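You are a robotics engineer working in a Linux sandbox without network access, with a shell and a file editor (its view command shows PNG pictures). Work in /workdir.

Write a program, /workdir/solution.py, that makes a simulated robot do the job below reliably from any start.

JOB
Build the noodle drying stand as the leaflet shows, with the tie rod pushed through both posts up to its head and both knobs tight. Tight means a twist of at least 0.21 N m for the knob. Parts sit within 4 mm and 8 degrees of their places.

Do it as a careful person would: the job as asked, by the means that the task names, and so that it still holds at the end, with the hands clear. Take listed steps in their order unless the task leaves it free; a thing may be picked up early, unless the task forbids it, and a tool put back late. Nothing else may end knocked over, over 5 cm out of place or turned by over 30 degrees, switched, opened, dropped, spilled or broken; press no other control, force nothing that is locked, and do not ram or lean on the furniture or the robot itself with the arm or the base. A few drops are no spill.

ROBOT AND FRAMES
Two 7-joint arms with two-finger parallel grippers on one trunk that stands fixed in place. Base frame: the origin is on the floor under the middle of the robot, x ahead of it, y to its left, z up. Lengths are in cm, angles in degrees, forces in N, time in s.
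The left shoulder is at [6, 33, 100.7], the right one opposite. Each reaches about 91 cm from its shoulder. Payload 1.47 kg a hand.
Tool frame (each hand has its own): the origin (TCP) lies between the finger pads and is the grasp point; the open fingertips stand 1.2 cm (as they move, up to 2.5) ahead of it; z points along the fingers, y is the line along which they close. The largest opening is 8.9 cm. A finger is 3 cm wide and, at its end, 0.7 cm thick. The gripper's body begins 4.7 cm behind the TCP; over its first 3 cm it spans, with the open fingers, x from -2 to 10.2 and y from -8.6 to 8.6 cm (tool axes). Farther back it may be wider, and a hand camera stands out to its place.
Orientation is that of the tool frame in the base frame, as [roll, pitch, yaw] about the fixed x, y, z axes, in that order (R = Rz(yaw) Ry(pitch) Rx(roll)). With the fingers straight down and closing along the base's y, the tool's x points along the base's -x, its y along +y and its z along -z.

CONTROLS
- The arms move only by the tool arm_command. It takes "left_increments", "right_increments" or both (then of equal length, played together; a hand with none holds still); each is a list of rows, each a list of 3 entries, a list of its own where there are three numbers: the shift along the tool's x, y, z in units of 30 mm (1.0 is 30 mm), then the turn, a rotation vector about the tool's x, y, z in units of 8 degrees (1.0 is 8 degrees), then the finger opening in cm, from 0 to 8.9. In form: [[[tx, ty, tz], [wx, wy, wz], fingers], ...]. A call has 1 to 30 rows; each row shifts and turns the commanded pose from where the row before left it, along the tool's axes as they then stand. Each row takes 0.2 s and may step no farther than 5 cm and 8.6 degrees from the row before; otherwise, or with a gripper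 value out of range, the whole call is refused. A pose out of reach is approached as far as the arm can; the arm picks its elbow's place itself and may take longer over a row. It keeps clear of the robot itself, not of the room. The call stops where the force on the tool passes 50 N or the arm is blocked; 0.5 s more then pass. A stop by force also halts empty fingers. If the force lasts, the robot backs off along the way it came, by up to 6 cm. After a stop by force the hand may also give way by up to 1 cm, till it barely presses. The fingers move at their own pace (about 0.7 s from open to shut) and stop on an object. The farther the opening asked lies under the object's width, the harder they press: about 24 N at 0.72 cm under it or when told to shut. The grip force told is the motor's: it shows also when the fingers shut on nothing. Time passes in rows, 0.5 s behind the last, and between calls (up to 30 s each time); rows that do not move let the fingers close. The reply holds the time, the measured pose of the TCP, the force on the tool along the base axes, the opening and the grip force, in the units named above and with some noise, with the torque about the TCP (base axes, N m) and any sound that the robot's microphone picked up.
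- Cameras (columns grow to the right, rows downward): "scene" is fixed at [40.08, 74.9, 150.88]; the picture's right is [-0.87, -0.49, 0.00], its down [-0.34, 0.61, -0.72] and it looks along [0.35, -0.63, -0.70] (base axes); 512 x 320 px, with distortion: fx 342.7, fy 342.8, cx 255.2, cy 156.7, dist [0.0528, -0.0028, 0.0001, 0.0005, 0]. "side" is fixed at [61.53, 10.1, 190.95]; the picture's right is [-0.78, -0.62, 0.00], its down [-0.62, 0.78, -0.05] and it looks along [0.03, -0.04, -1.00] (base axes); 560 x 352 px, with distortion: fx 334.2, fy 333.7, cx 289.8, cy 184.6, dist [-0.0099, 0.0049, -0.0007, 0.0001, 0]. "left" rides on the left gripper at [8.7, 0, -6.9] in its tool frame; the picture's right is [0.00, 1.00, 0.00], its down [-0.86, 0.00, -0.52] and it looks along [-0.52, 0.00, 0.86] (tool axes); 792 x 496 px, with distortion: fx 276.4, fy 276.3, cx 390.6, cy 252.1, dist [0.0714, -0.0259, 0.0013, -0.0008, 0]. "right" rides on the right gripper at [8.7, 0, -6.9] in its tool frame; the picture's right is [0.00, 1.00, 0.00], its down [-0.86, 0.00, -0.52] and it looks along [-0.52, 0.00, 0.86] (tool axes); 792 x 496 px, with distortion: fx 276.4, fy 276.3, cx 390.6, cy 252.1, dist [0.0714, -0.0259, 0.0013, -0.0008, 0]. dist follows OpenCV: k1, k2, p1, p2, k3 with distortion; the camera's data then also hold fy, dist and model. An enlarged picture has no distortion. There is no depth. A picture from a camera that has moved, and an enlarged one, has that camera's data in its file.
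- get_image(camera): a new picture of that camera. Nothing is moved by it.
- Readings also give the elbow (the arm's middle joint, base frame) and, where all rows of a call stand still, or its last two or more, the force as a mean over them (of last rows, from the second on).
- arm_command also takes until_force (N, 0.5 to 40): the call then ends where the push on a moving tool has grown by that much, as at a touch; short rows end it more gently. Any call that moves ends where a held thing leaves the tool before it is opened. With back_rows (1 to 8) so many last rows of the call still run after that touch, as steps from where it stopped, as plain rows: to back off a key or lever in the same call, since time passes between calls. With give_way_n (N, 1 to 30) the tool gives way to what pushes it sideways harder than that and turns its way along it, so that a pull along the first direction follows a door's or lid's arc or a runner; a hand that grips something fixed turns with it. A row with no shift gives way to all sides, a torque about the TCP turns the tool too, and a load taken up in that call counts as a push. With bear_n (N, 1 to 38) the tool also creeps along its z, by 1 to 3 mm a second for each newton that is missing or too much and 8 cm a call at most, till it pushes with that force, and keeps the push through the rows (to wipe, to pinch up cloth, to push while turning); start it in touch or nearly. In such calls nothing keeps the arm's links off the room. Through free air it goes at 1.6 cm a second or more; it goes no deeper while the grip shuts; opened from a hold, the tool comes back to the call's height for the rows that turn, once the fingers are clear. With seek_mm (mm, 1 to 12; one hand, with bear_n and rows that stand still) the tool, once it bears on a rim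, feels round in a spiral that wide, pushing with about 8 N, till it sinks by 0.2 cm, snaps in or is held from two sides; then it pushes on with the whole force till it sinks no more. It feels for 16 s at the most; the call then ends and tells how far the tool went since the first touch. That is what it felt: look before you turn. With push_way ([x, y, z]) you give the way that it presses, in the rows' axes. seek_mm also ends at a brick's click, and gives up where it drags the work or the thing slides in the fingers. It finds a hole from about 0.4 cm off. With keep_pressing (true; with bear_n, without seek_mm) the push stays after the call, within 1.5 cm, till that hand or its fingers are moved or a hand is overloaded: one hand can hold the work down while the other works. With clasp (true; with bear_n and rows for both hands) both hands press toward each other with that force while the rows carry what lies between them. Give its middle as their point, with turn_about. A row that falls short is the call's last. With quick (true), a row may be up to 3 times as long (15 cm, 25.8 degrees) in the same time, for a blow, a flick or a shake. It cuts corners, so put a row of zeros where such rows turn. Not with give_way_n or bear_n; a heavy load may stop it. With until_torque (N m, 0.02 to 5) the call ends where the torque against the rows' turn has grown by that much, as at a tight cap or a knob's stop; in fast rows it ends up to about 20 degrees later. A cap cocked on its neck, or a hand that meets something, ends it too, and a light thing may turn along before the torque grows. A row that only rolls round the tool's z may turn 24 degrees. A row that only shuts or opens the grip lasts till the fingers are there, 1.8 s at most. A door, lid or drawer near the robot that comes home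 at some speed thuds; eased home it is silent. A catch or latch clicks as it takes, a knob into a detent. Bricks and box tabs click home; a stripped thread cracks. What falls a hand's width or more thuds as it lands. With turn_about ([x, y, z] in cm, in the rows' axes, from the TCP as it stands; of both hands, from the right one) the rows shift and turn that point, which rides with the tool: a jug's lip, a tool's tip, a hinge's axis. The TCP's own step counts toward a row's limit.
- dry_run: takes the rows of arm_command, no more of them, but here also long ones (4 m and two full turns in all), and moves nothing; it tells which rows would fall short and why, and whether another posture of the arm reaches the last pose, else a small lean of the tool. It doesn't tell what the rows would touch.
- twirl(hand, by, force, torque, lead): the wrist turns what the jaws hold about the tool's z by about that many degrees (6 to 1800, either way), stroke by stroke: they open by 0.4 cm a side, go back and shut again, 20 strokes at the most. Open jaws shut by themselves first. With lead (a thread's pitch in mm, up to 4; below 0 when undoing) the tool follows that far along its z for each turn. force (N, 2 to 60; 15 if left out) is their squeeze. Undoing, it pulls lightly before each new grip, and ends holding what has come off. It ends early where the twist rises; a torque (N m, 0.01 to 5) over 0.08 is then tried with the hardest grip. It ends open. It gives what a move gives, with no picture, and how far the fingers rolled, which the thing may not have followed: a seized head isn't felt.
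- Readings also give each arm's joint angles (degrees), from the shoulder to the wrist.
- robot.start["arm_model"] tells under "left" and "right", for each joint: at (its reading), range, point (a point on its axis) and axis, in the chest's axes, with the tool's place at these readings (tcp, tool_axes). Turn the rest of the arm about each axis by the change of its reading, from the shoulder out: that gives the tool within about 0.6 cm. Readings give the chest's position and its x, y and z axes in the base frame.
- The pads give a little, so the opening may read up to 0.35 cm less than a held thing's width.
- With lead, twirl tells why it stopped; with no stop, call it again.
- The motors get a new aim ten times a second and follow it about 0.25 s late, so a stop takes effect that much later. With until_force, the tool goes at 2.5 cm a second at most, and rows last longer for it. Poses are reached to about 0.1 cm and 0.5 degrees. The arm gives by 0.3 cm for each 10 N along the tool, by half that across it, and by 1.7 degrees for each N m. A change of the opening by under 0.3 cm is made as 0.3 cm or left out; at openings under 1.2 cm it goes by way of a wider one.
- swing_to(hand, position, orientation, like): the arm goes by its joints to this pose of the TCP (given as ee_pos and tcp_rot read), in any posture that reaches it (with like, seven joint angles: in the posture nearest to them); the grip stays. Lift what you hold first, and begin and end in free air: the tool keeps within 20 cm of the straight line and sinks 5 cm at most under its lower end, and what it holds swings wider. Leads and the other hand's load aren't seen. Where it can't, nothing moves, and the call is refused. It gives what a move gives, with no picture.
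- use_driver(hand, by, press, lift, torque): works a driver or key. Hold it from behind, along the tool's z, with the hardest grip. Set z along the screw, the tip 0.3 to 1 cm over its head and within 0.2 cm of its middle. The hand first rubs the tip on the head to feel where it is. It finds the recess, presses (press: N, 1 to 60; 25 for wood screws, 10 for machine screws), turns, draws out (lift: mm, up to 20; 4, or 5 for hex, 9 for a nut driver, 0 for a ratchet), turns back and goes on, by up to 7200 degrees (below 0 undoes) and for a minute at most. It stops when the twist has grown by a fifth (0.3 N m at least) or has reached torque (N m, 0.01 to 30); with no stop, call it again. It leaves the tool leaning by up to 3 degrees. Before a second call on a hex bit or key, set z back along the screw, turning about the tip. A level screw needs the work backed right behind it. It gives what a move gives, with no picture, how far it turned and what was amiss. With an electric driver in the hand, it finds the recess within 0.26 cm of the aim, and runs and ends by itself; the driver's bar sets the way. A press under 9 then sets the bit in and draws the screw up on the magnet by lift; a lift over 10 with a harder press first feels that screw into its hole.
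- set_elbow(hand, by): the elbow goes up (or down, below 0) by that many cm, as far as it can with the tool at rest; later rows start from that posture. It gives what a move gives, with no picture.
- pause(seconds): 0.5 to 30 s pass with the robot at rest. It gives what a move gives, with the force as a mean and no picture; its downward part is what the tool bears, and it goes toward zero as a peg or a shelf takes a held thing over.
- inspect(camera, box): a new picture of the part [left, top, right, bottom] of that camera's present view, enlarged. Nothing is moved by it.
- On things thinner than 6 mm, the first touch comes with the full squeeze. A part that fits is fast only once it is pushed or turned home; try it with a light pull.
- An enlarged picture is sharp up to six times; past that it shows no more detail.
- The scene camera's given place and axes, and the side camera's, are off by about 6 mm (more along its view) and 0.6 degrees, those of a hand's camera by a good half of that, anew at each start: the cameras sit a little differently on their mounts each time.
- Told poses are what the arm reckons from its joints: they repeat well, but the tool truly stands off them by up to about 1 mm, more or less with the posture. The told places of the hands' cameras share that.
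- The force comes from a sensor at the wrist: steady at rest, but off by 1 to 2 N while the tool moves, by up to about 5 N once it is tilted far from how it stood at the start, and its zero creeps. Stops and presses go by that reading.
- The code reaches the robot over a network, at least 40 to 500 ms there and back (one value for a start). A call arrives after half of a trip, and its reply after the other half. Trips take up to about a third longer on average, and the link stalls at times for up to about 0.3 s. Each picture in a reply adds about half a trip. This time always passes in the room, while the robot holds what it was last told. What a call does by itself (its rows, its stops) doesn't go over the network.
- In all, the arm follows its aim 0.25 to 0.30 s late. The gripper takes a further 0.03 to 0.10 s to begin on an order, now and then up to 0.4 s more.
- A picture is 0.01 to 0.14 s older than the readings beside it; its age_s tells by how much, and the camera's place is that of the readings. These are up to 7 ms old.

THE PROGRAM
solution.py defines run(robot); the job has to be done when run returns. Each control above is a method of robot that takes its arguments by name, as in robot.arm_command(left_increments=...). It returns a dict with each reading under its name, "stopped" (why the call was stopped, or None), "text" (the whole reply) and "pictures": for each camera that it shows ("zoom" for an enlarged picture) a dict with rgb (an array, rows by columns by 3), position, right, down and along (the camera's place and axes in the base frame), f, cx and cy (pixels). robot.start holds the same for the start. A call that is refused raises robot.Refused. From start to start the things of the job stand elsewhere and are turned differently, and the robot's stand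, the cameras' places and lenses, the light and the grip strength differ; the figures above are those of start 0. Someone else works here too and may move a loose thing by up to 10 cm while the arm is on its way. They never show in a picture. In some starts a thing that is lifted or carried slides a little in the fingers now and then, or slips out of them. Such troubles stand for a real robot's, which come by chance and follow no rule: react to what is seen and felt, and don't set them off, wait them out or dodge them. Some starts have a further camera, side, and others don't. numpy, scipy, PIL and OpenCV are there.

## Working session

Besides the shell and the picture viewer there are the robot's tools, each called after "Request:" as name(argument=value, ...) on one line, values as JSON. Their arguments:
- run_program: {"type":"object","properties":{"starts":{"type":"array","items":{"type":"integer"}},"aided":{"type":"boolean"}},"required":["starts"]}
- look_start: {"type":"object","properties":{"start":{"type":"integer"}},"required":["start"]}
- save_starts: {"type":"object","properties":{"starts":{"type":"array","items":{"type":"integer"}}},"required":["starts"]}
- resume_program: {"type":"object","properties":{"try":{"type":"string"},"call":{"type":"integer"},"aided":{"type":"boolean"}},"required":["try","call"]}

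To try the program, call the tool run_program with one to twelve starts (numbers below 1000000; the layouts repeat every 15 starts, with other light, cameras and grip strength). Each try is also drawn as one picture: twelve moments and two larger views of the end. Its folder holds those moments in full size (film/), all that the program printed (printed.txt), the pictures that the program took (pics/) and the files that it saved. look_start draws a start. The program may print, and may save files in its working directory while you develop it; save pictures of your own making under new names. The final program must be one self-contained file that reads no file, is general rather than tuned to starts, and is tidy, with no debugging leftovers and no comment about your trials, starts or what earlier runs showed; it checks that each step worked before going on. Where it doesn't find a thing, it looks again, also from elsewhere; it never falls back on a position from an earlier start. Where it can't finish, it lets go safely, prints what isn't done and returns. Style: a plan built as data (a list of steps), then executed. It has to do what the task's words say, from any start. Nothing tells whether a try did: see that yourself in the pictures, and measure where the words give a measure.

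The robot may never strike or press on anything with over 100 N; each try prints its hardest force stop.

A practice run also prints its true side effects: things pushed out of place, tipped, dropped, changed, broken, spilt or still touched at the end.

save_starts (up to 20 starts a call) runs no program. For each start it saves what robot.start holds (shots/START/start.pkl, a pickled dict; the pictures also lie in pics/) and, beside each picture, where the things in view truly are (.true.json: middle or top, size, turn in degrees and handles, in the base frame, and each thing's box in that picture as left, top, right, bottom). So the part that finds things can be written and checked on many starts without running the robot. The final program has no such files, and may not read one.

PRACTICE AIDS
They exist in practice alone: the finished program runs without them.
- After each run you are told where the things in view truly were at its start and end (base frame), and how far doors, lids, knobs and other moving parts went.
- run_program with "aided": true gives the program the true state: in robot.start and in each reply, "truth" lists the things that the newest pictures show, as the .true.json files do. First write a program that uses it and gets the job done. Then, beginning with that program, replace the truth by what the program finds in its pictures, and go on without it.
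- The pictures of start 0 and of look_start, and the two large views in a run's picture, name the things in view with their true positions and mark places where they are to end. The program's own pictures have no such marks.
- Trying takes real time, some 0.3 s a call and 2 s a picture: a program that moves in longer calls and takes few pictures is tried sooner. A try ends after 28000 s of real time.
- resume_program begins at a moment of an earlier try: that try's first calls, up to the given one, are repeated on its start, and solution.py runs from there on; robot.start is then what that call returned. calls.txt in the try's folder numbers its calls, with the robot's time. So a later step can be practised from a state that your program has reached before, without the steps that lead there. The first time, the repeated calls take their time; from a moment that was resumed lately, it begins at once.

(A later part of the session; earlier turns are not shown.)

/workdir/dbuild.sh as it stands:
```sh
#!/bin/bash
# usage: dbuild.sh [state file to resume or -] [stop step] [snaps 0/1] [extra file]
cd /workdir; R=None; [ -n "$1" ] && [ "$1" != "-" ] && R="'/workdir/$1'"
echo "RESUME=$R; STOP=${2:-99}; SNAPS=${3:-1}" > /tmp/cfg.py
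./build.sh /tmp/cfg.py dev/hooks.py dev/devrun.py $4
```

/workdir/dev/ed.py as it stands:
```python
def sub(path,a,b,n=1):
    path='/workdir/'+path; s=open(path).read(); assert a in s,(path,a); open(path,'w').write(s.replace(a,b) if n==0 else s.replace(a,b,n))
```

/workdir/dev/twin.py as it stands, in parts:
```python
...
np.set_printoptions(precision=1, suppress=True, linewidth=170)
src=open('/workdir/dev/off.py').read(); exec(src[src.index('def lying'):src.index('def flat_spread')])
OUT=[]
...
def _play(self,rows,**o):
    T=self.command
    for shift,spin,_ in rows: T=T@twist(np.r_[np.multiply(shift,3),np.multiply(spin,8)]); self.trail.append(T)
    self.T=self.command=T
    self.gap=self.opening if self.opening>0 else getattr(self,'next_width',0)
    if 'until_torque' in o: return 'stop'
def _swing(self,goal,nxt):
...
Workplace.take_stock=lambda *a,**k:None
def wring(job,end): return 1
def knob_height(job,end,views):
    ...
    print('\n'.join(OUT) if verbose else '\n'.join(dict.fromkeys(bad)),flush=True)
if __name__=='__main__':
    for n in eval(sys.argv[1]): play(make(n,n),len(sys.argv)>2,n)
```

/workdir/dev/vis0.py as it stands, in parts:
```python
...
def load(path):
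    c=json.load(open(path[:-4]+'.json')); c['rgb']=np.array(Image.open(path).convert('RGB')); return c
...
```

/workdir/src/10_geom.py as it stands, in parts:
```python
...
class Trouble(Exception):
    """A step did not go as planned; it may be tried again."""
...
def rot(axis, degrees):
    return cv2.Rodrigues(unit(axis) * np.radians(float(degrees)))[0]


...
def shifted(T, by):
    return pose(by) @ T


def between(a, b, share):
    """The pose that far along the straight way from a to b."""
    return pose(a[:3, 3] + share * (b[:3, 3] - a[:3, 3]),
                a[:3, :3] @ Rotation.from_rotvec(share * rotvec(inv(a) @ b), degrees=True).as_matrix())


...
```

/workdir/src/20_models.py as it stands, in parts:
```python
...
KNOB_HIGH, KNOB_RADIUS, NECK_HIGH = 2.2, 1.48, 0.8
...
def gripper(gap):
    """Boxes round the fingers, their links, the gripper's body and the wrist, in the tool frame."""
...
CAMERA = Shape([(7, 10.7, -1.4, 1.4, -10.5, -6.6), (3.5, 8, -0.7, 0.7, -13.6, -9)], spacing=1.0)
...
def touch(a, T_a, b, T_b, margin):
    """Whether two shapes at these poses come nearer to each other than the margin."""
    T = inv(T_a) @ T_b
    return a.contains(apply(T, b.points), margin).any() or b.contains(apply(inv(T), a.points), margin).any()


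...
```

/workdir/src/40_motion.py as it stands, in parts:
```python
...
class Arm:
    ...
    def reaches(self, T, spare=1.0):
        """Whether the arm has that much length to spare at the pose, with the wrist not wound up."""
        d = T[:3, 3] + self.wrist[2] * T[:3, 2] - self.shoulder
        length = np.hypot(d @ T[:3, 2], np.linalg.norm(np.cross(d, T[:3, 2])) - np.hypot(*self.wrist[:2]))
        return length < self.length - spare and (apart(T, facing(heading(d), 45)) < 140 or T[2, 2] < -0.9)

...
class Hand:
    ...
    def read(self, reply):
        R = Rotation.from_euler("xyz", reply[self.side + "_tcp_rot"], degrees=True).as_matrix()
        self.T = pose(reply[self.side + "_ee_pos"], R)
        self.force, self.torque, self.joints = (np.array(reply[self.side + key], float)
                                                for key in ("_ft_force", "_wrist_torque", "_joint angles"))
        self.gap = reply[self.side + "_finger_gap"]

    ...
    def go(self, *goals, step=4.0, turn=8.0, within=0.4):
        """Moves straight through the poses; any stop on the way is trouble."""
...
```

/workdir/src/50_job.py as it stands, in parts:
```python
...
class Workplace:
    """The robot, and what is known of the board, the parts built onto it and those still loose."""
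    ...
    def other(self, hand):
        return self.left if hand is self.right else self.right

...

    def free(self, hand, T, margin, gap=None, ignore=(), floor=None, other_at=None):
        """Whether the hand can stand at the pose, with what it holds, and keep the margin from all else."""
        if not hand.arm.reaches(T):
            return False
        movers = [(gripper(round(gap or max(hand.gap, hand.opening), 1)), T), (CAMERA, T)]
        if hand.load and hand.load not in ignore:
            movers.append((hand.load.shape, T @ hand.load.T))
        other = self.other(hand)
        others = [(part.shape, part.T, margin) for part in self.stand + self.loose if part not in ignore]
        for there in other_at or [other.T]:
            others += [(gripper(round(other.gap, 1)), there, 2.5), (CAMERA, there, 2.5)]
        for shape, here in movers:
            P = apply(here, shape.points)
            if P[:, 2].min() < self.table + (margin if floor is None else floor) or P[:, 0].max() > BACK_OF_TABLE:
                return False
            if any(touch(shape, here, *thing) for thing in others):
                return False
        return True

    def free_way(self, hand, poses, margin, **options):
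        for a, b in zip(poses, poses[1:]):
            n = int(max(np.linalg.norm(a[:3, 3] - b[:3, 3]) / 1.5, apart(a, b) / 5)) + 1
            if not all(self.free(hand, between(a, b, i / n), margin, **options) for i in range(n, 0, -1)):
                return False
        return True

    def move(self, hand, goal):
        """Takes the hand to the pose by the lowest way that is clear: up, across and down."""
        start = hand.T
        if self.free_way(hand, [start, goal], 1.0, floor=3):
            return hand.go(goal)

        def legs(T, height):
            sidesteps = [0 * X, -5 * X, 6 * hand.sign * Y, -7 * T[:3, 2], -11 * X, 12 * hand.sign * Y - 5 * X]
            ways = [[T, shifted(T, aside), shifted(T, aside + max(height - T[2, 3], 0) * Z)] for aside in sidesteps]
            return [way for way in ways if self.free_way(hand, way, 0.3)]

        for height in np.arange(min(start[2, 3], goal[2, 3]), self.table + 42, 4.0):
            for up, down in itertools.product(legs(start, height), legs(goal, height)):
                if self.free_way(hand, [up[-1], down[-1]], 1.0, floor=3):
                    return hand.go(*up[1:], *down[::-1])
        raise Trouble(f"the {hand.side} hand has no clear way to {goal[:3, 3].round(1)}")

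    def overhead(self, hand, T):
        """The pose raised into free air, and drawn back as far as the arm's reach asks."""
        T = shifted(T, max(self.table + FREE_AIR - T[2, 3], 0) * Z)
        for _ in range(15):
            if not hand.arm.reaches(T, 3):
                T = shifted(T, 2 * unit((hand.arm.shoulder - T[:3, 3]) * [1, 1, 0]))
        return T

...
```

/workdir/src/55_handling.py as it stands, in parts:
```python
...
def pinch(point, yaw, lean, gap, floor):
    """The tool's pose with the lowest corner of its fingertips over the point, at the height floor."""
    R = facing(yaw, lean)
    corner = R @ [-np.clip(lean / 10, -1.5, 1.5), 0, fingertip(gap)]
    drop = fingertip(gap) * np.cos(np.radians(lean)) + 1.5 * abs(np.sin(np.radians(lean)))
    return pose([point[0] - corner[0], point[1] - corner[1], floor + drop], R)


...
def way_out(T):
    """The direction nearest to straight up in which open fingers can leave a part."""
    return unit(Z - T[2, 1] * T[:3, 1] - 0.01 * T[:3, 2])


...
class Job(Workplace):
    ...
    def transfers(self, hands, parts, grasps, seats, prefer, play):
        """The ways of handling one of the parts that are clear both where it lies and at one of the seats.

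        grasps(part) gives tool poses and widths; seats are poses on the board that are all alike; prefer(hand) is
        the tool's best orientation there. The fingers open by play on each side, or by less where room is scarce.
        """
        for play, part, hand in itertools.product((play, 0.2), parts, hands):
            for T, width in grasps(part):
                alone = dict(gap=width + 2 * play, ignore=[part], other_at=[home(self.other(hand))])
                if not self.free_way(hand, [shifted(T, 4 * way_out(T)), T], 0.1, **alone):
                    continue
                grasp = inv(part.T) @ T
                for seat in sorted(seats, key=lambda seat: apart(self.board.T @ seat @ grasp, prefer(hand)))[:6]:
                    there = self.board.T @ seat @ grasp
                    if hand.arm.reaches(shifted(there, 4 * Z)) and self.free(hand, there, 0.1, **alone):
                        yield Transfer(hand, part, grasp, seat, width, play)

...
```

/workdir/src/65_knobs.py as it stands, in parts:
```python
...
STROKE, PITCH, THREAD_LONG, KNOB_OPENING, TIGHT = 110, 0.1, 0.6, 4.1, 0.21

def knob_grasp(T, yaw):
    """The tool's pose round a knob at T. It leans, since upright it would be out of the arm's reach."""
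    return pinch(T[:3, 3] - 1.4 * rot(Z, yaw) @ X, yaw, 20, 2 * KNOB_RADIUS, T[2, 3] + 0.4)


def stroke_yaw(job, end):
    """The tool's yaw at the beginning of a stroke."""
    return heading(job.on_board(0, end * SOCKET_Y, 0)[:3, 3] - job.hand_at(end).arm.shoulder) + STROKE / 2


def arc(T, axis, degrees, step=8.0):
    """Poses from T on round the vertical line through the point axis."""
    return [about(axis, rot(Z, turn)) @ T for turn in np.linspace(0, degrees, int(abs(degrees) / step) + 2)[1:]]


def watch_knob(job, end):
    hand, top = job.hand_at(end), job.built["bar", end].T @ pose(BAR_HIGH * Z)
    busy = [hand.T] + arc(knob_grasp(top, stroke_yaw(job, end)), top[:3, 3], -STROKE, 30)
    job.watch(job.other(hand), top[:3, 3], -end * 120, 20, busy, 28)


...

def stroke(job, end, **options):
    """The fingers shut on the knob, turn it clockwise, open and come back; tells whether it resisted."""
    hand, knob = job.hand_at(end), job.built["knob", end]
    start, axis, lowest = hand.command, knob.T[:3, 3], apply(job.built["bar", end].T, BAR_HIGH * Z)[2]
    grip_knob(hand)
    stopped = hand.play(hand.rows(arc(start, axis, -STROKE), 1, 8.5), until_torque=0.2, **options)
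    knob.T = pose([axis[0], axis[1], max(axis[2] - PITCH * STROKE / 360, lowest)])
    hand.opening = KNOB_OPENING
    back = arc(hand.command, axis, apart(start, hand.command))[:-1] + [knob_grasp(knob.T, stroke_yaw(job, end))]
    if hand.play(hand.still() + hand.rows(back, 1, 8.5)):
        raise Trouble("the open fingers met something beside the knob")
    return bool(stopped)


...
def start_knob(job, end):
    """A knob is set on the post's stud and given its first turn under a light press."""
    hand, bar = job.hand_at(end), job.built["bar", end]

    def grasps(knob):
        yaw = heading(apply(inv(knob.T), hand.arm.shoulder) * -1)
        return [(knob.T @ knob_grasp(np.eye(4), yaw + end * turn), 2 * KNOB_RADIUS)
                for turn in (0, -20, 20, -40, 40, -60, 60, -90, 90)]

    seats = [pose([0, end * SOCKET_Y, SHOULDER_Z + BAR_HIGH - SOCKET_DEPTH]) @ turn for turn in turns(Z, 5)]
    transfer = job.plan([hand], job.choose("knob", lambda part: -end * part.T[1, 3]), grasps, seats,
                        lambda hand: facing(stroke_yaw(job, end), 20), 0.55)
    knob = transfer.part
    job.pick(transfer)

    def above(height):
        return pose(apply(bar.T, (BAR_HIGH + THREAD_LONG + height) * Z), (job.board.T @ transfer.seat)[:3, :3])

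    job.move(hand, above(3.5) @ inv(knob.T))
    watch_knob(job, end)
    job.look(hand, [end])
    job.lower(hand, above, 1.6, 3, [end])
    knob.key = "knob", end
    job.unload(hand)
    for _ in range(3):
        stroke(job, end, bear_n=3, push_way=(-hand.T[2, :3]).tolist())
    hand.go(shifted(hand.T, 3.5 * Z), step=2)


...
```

```bash
cd /workdir && python3 - <<'EOF'
import sys,pickle; sys.path.insert(0,'/workdir/dev')
from ed import sub
sub('src/50_job.py','floor=None, other_at=None):','floor=None, other_at=None, room=2.5):')
sub('src/50_job.py','''        """Whether the hand can stand at the pose, with what it holds, and keep the margin from all else."""''','''        """Whether the hand can stand at the pose with what it holds, keep the margin from the parts,
        and leave that much room to the other hand."""''')
sub('src/50_job.py','there, 2.5), (CAMERA, there, 2.5)]','there, room), (CAMERA, there, room)]')
s=open('/workdir/src/50_job.py').read()
a=s.index('    def move('); b=s.index('    def overhead')
s=s[:a]+'''    def route(self, hand, goal, room):
        """The poses of the lowest way to the goal that is clear: straight there, or else up, across and down."""
        start = hand.T
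        if self.free_way(hand, [start, goal], 1.0, floor=3, room=room):
            return [goal]

        def legs(T, height):
            sidesteps = [0 * X, -5 * X, 6 * hand.sign * Y, -7 * T[:3, 2], -11 * X, 12 * hand.sign * Y - 5 * X]
            ways = [[T, shifted(T, aside), shifted(T, aside + max(height - T[2, 3], 0) * Z)] for aside in sidesteps]
            return [way for way in ways if self.free_way(hand, way, 0.3, room=room)]

        for height in np.arange(min(start[2, 3], goal[2, 3]), self.table + 42, 4.0):
            for up, down in itertools.product(legs(start, height), legs(goal, height)):
                if self.free_way(hand, [up[-1], down[-1]], 1.0, floor=3, room=room):
                    return up[1:] + down[::-1]

    def move(self, hand, goal):
        poses = self.route(hand, goal, 2.5) or self.route(hand, goal, 1.0)
        if not poses:
            raise Trouble(f"the {hand.side} hand has no clear way to {goal[:3, 3].round(1)}")
        hand.go(*poses)

'''+s[b:]
open('/workdir/src/50_job.py','w').write(s)
sub('src/65_knobs.py','''def knob_grasp(T, yaw):
    """The tool's pose round a knob at T. It leans, since upright it would be out of the arm's reach."""
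    return pinch(T[:3, 3] - 1.4 * rot(Z, yaw) @ X, yaw, 20, 2 * KNOB_RADIUS, T[2, 3] + 0.4)
''','''def knob_grasp(T, yaw, lean=20):
    """The tool's pose round a knob at T. It leans, since upright it would be out of the arm's reach."""
    corner = T[:3, 3] - np.interp(lean, [20, 35, 50], [1.4, 0.5, 0]) * rot(Z, yaw) @ X
    return pinch(corner, yaw, lean, 2 * KNOB_RADIUS, T[2, 3] + 0.4)
''')
sub('src/65_knobs.py','''        return [(knob.T @ knob_grasp(np.eye(4), yaw + end * turn), 2 * KNOB_RADIUS)
                for turn in (0, -20, 20, -40, 40, -60, 60, -90, 90)]
''','''        return [(knob.T @ knob_grasp(np.eye(4), yaw + end * turn, lean), 2 * KNOB_RADIUS)
                for lean in (20, 35, 50, 60) for turn in (0, -20, 20, -40, 40, -60, 60)]
''')
sub('src/65_knobs.py','''    busy = [hand.T] + arc(knob_grasp''','''    busy = [hand.T] + arc(hand.T, top[:3, 3], -STROKE / 2, 30) + arc(knob_grasp''')
sub('src/65_knobs.py','''arc(knob_grasp(top, stroke_yaw(job, end)), top[:3, 3], -STROKE, 30)
''','''arc(knob_grasp(top, stroke_yaw(job, end)), top[:3, 3], -STROKE, 30)
''')
sub('src/65_knobs.py','''    busy = [hand.T] + arc(hand.T, top[:3, 3], -STROKE / 2, 30) + arc(knob_grasp(top, stroke_yaw(job, end)), top[:3, 3], -STROKE, 30)
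''','''    busy = [hand.T, *arc(hand.T, top[:3, 3], -STROKE / 2, 30),
            *arc(knob_grasp(top, stroke_yaw(job, end)), top[:3, 3], -STROKE, 30)]
''')
sub('src/65_knobs.py','def stroke(job, end, **options):','def stroke(job, end, turn=STROKE, **options):')
sub('src/65_knobs.py','arc(start, axis, -STROKE), 1, 8.5)','arc(start, axis, -turn), 1, 8.5)')
sub('src/65_knobs.py','PITCH * STROKE / 360','PITCH * turn / 360')
sub('src/65_knobs.py','''    for _ in range(3):
        stroke(job, end, bear_n=3,''','''    for turn in (STROKE / 2, STROKE, STROKE):
        stroke(job, end, turn, bear_n=3,''')
EOF
export OMP_NUM_THREADS=1 OPENBLAS_NUM_THREADS=1 && (python3 dev/twin.py "[0,10,14]" > /tmp/t0.txt 2>&1 & python3 dev/twin.py "[13,9,11]" > /tmp/t1.txt 2>&1; wait); cat /tmp/t0.txt /tmp/t1.txt | grep -v '^$' | cut -c1-200
```

```text
0 FAILED 48s
== left knob on its stud !! the left hand has no clear way to [58.  15.4 81.1] move:94 < pick:110 < start_knob:96 < carry_out:43
10 FAILED 22s
== tie rod up to its head !! the left hand has no clear way to [ 76.2  12.4 108. ] move:94 < travel:110 < withdraw:119 < thread_tie_rod:182 < carry_out:43
== tie rod up to its head !! the left hand has no clear way to [76.2 12.4 81.5] move:94 < travel:113 < hold_board:103 < thread_tie_rod:153 < carry_out:43
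14 FAILED 21s
== tie rod up to its head !! the left hand has no clear way to [ 75.9  16.3 108. ] move:94 < travel:110 < withdraw:119 < thread_tie_rod:182 < carry_out:43
== tie rod up to its head !! the left hand has no clear way to [75.9 16.3 81.5] move:94 < travel:113 < hold_board:103 < thread_tie_rod:153 < carry_out:43
13 done 45s
9 FAILED 23s
== tie rod up to its head !! the left hand has no clear way to [ 74.6  15.  108. ] move:94 < travel:110 < withdraw:119 < thread_tie_rod:182 < carry_out:43
== tie rod up to its head !! the left hand has no clear way to [76.6 14.5 81.5] move:94 < travel:113 < hold_board:103 < thread_tie_rod:153 < carry_out:43
11 FAILED 21s
== tie rod up to its head !! the left hand has no clear way to [ 74.8  16.2 108. ] move:94 < travel:110 < withdraw:119 < thread_tie_rod:182 < carry_out:43
== tie rod up to its head !! the left hand has no clear way to [74.8 16.2 81.6] move:94 < travel:113 < hold_board:103 < thread_tie_rod:153 < carry_out:43
```

```bash
cd /workdir && cat > /tmp/why.py <<'EOF'
import sys; sys.argv=['x']
exec(open('/workdir/dev/twin.py').read().replace("if __name__=='__main__':","if 0:"))
def why(job,hand,T,m):
    o=job.other(hand); G=gripper(round(max(hand.gap,hand.opening),1))
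    mv=[('G',G,T),('C',CAMERA,T)]+([('L',hand.load.shape,T@hand.load.T)] if hand.load else [])
    r=[] if hand.arm.reaches(T) else ['reach']
    r+=[n+':'+p.name for n,s,t in mv for p in job.stand+job.loose if touch(s,t,p.shape,p.T,m)]
    r+=[n+':other' for n,s,t in mv for s2 in (gripper(round(o.gap,1)),CAMERA) if touch(s,t,s2,o.T,1.0)]
    return r
_mv=Workplace.move
def mv(self,hand,goal):
    try: _mv(self,hand,goal)
    except Trouble:
        print('from',hand.T[:3,3],hand.T[:3,2],'to',goal[:3,3],goal[:3,2],'gap',hand.gap,file=sys.stderr)
        for i in range(0,11): print('  ',i,why(self,hand,between(hand.T,goal,i/10),0.3),why(self,hand,between(hand.T,goal,i/10),1.0),file=sys.stderr)
        raise SystemExit
Workplace.move=mv
EOF
for n in 10 0; do (cat /tmp/why.py; echo "play(make($n,$n))") | python3 - ; done
```

```text
from [76.2 12.4 82. ] [ 0.2 -0.7 -0.6] to [ 76.2  12.4 108. ] [ 0.2 -0.7 -0.6] gap 2.96
   0 ['G:post', 'G:tie rod'] ['G:post', 'G:tie rod']
   1 ['G:post', 'G:tie rod'] ['G:post', 'G:tie rod']
   2 ['G:post'] ['G:post']
   3 ['G:post'] ['G:post']
   4 ['G:post'] ['G:post']
   5 [] ['G:post']
   6 [] ['G:post']
   7 [] []
   8 [] []
   9 [] []
   10 [] []
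from [60.6 22.9 85.1] [ 0.7 -0.2 -0.6] to [58.  15.4 81.1] [ 0.7 -0.2 -0.6] gap 4.0600000000000005
   0 [] []
   1 [] []
   2 [] []
   3 [] []
   4 [] []
   5 [] ['C:bar']
   6 [] ['C:bar']
   7 ['C:bar'] ['C:bar']
   8 ['C:bar'] ['C:bar']
   9 ['C:bar'] ['C:bar']
   10 ['C:bar'] ['C:bar']
```

```bash
cd /workdir && python3 - <<'EOF'
import sys,pickle; sys.path.insert(0,'/workdir/dev')
from ed import sub
sub('src/55_handling.py','''                if not self.free_way(hand, [shifted(T, 4 * way_out(T)), T], 0.1, **alone):
                    continue
''','''                hover = shifted(T, 4 * way_out(T))
                if not (self.free_way(hand, [hover, T], 0.1, **alone) and self.free(hand, hover, 0.6, **alone)):
                    continue
''')
sub('dev/twin.py',"getattr(self,'next_width',0)","(0 if sys._getframe(2).f_code.co_name in('hold_board','thread_tie_rod') and self.side=='left' or self.gap==0 else getattr(self,'next_width',0))")
sub('dev/twin.py',"    if 'until_torque' in o","    if self.opening==0 and self.side=='left' and any(f.name=='hold_board' for f in __import__('traceback').extract_stack()): self.gap=0\n    if 'until_torque' in o")
EOF
export OMP_NUM_THREADS=1 OPENBLAS_NUM_THREADS=1 && (python3 dev/twin.py "[0,10,14]" > /tmp/t0.txt 2>&1 & python3 dev/twin.py "[13,9,11]" > /tmp/t1.txt 2>&1; wait); cat /tmp/t0.txt /tmp/t1.txt | grep -v '^$' | cut -c1-200; sed -i 's/^def wring(job,end): return 1/def wring(job,end): return 1/' dev/twin.py; ./dbuild.sh - 99 0
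```

```text
0 done 47s
10 done 47s
14 done 42s
13 done 45s
9 done 46s
11 done 42s
```

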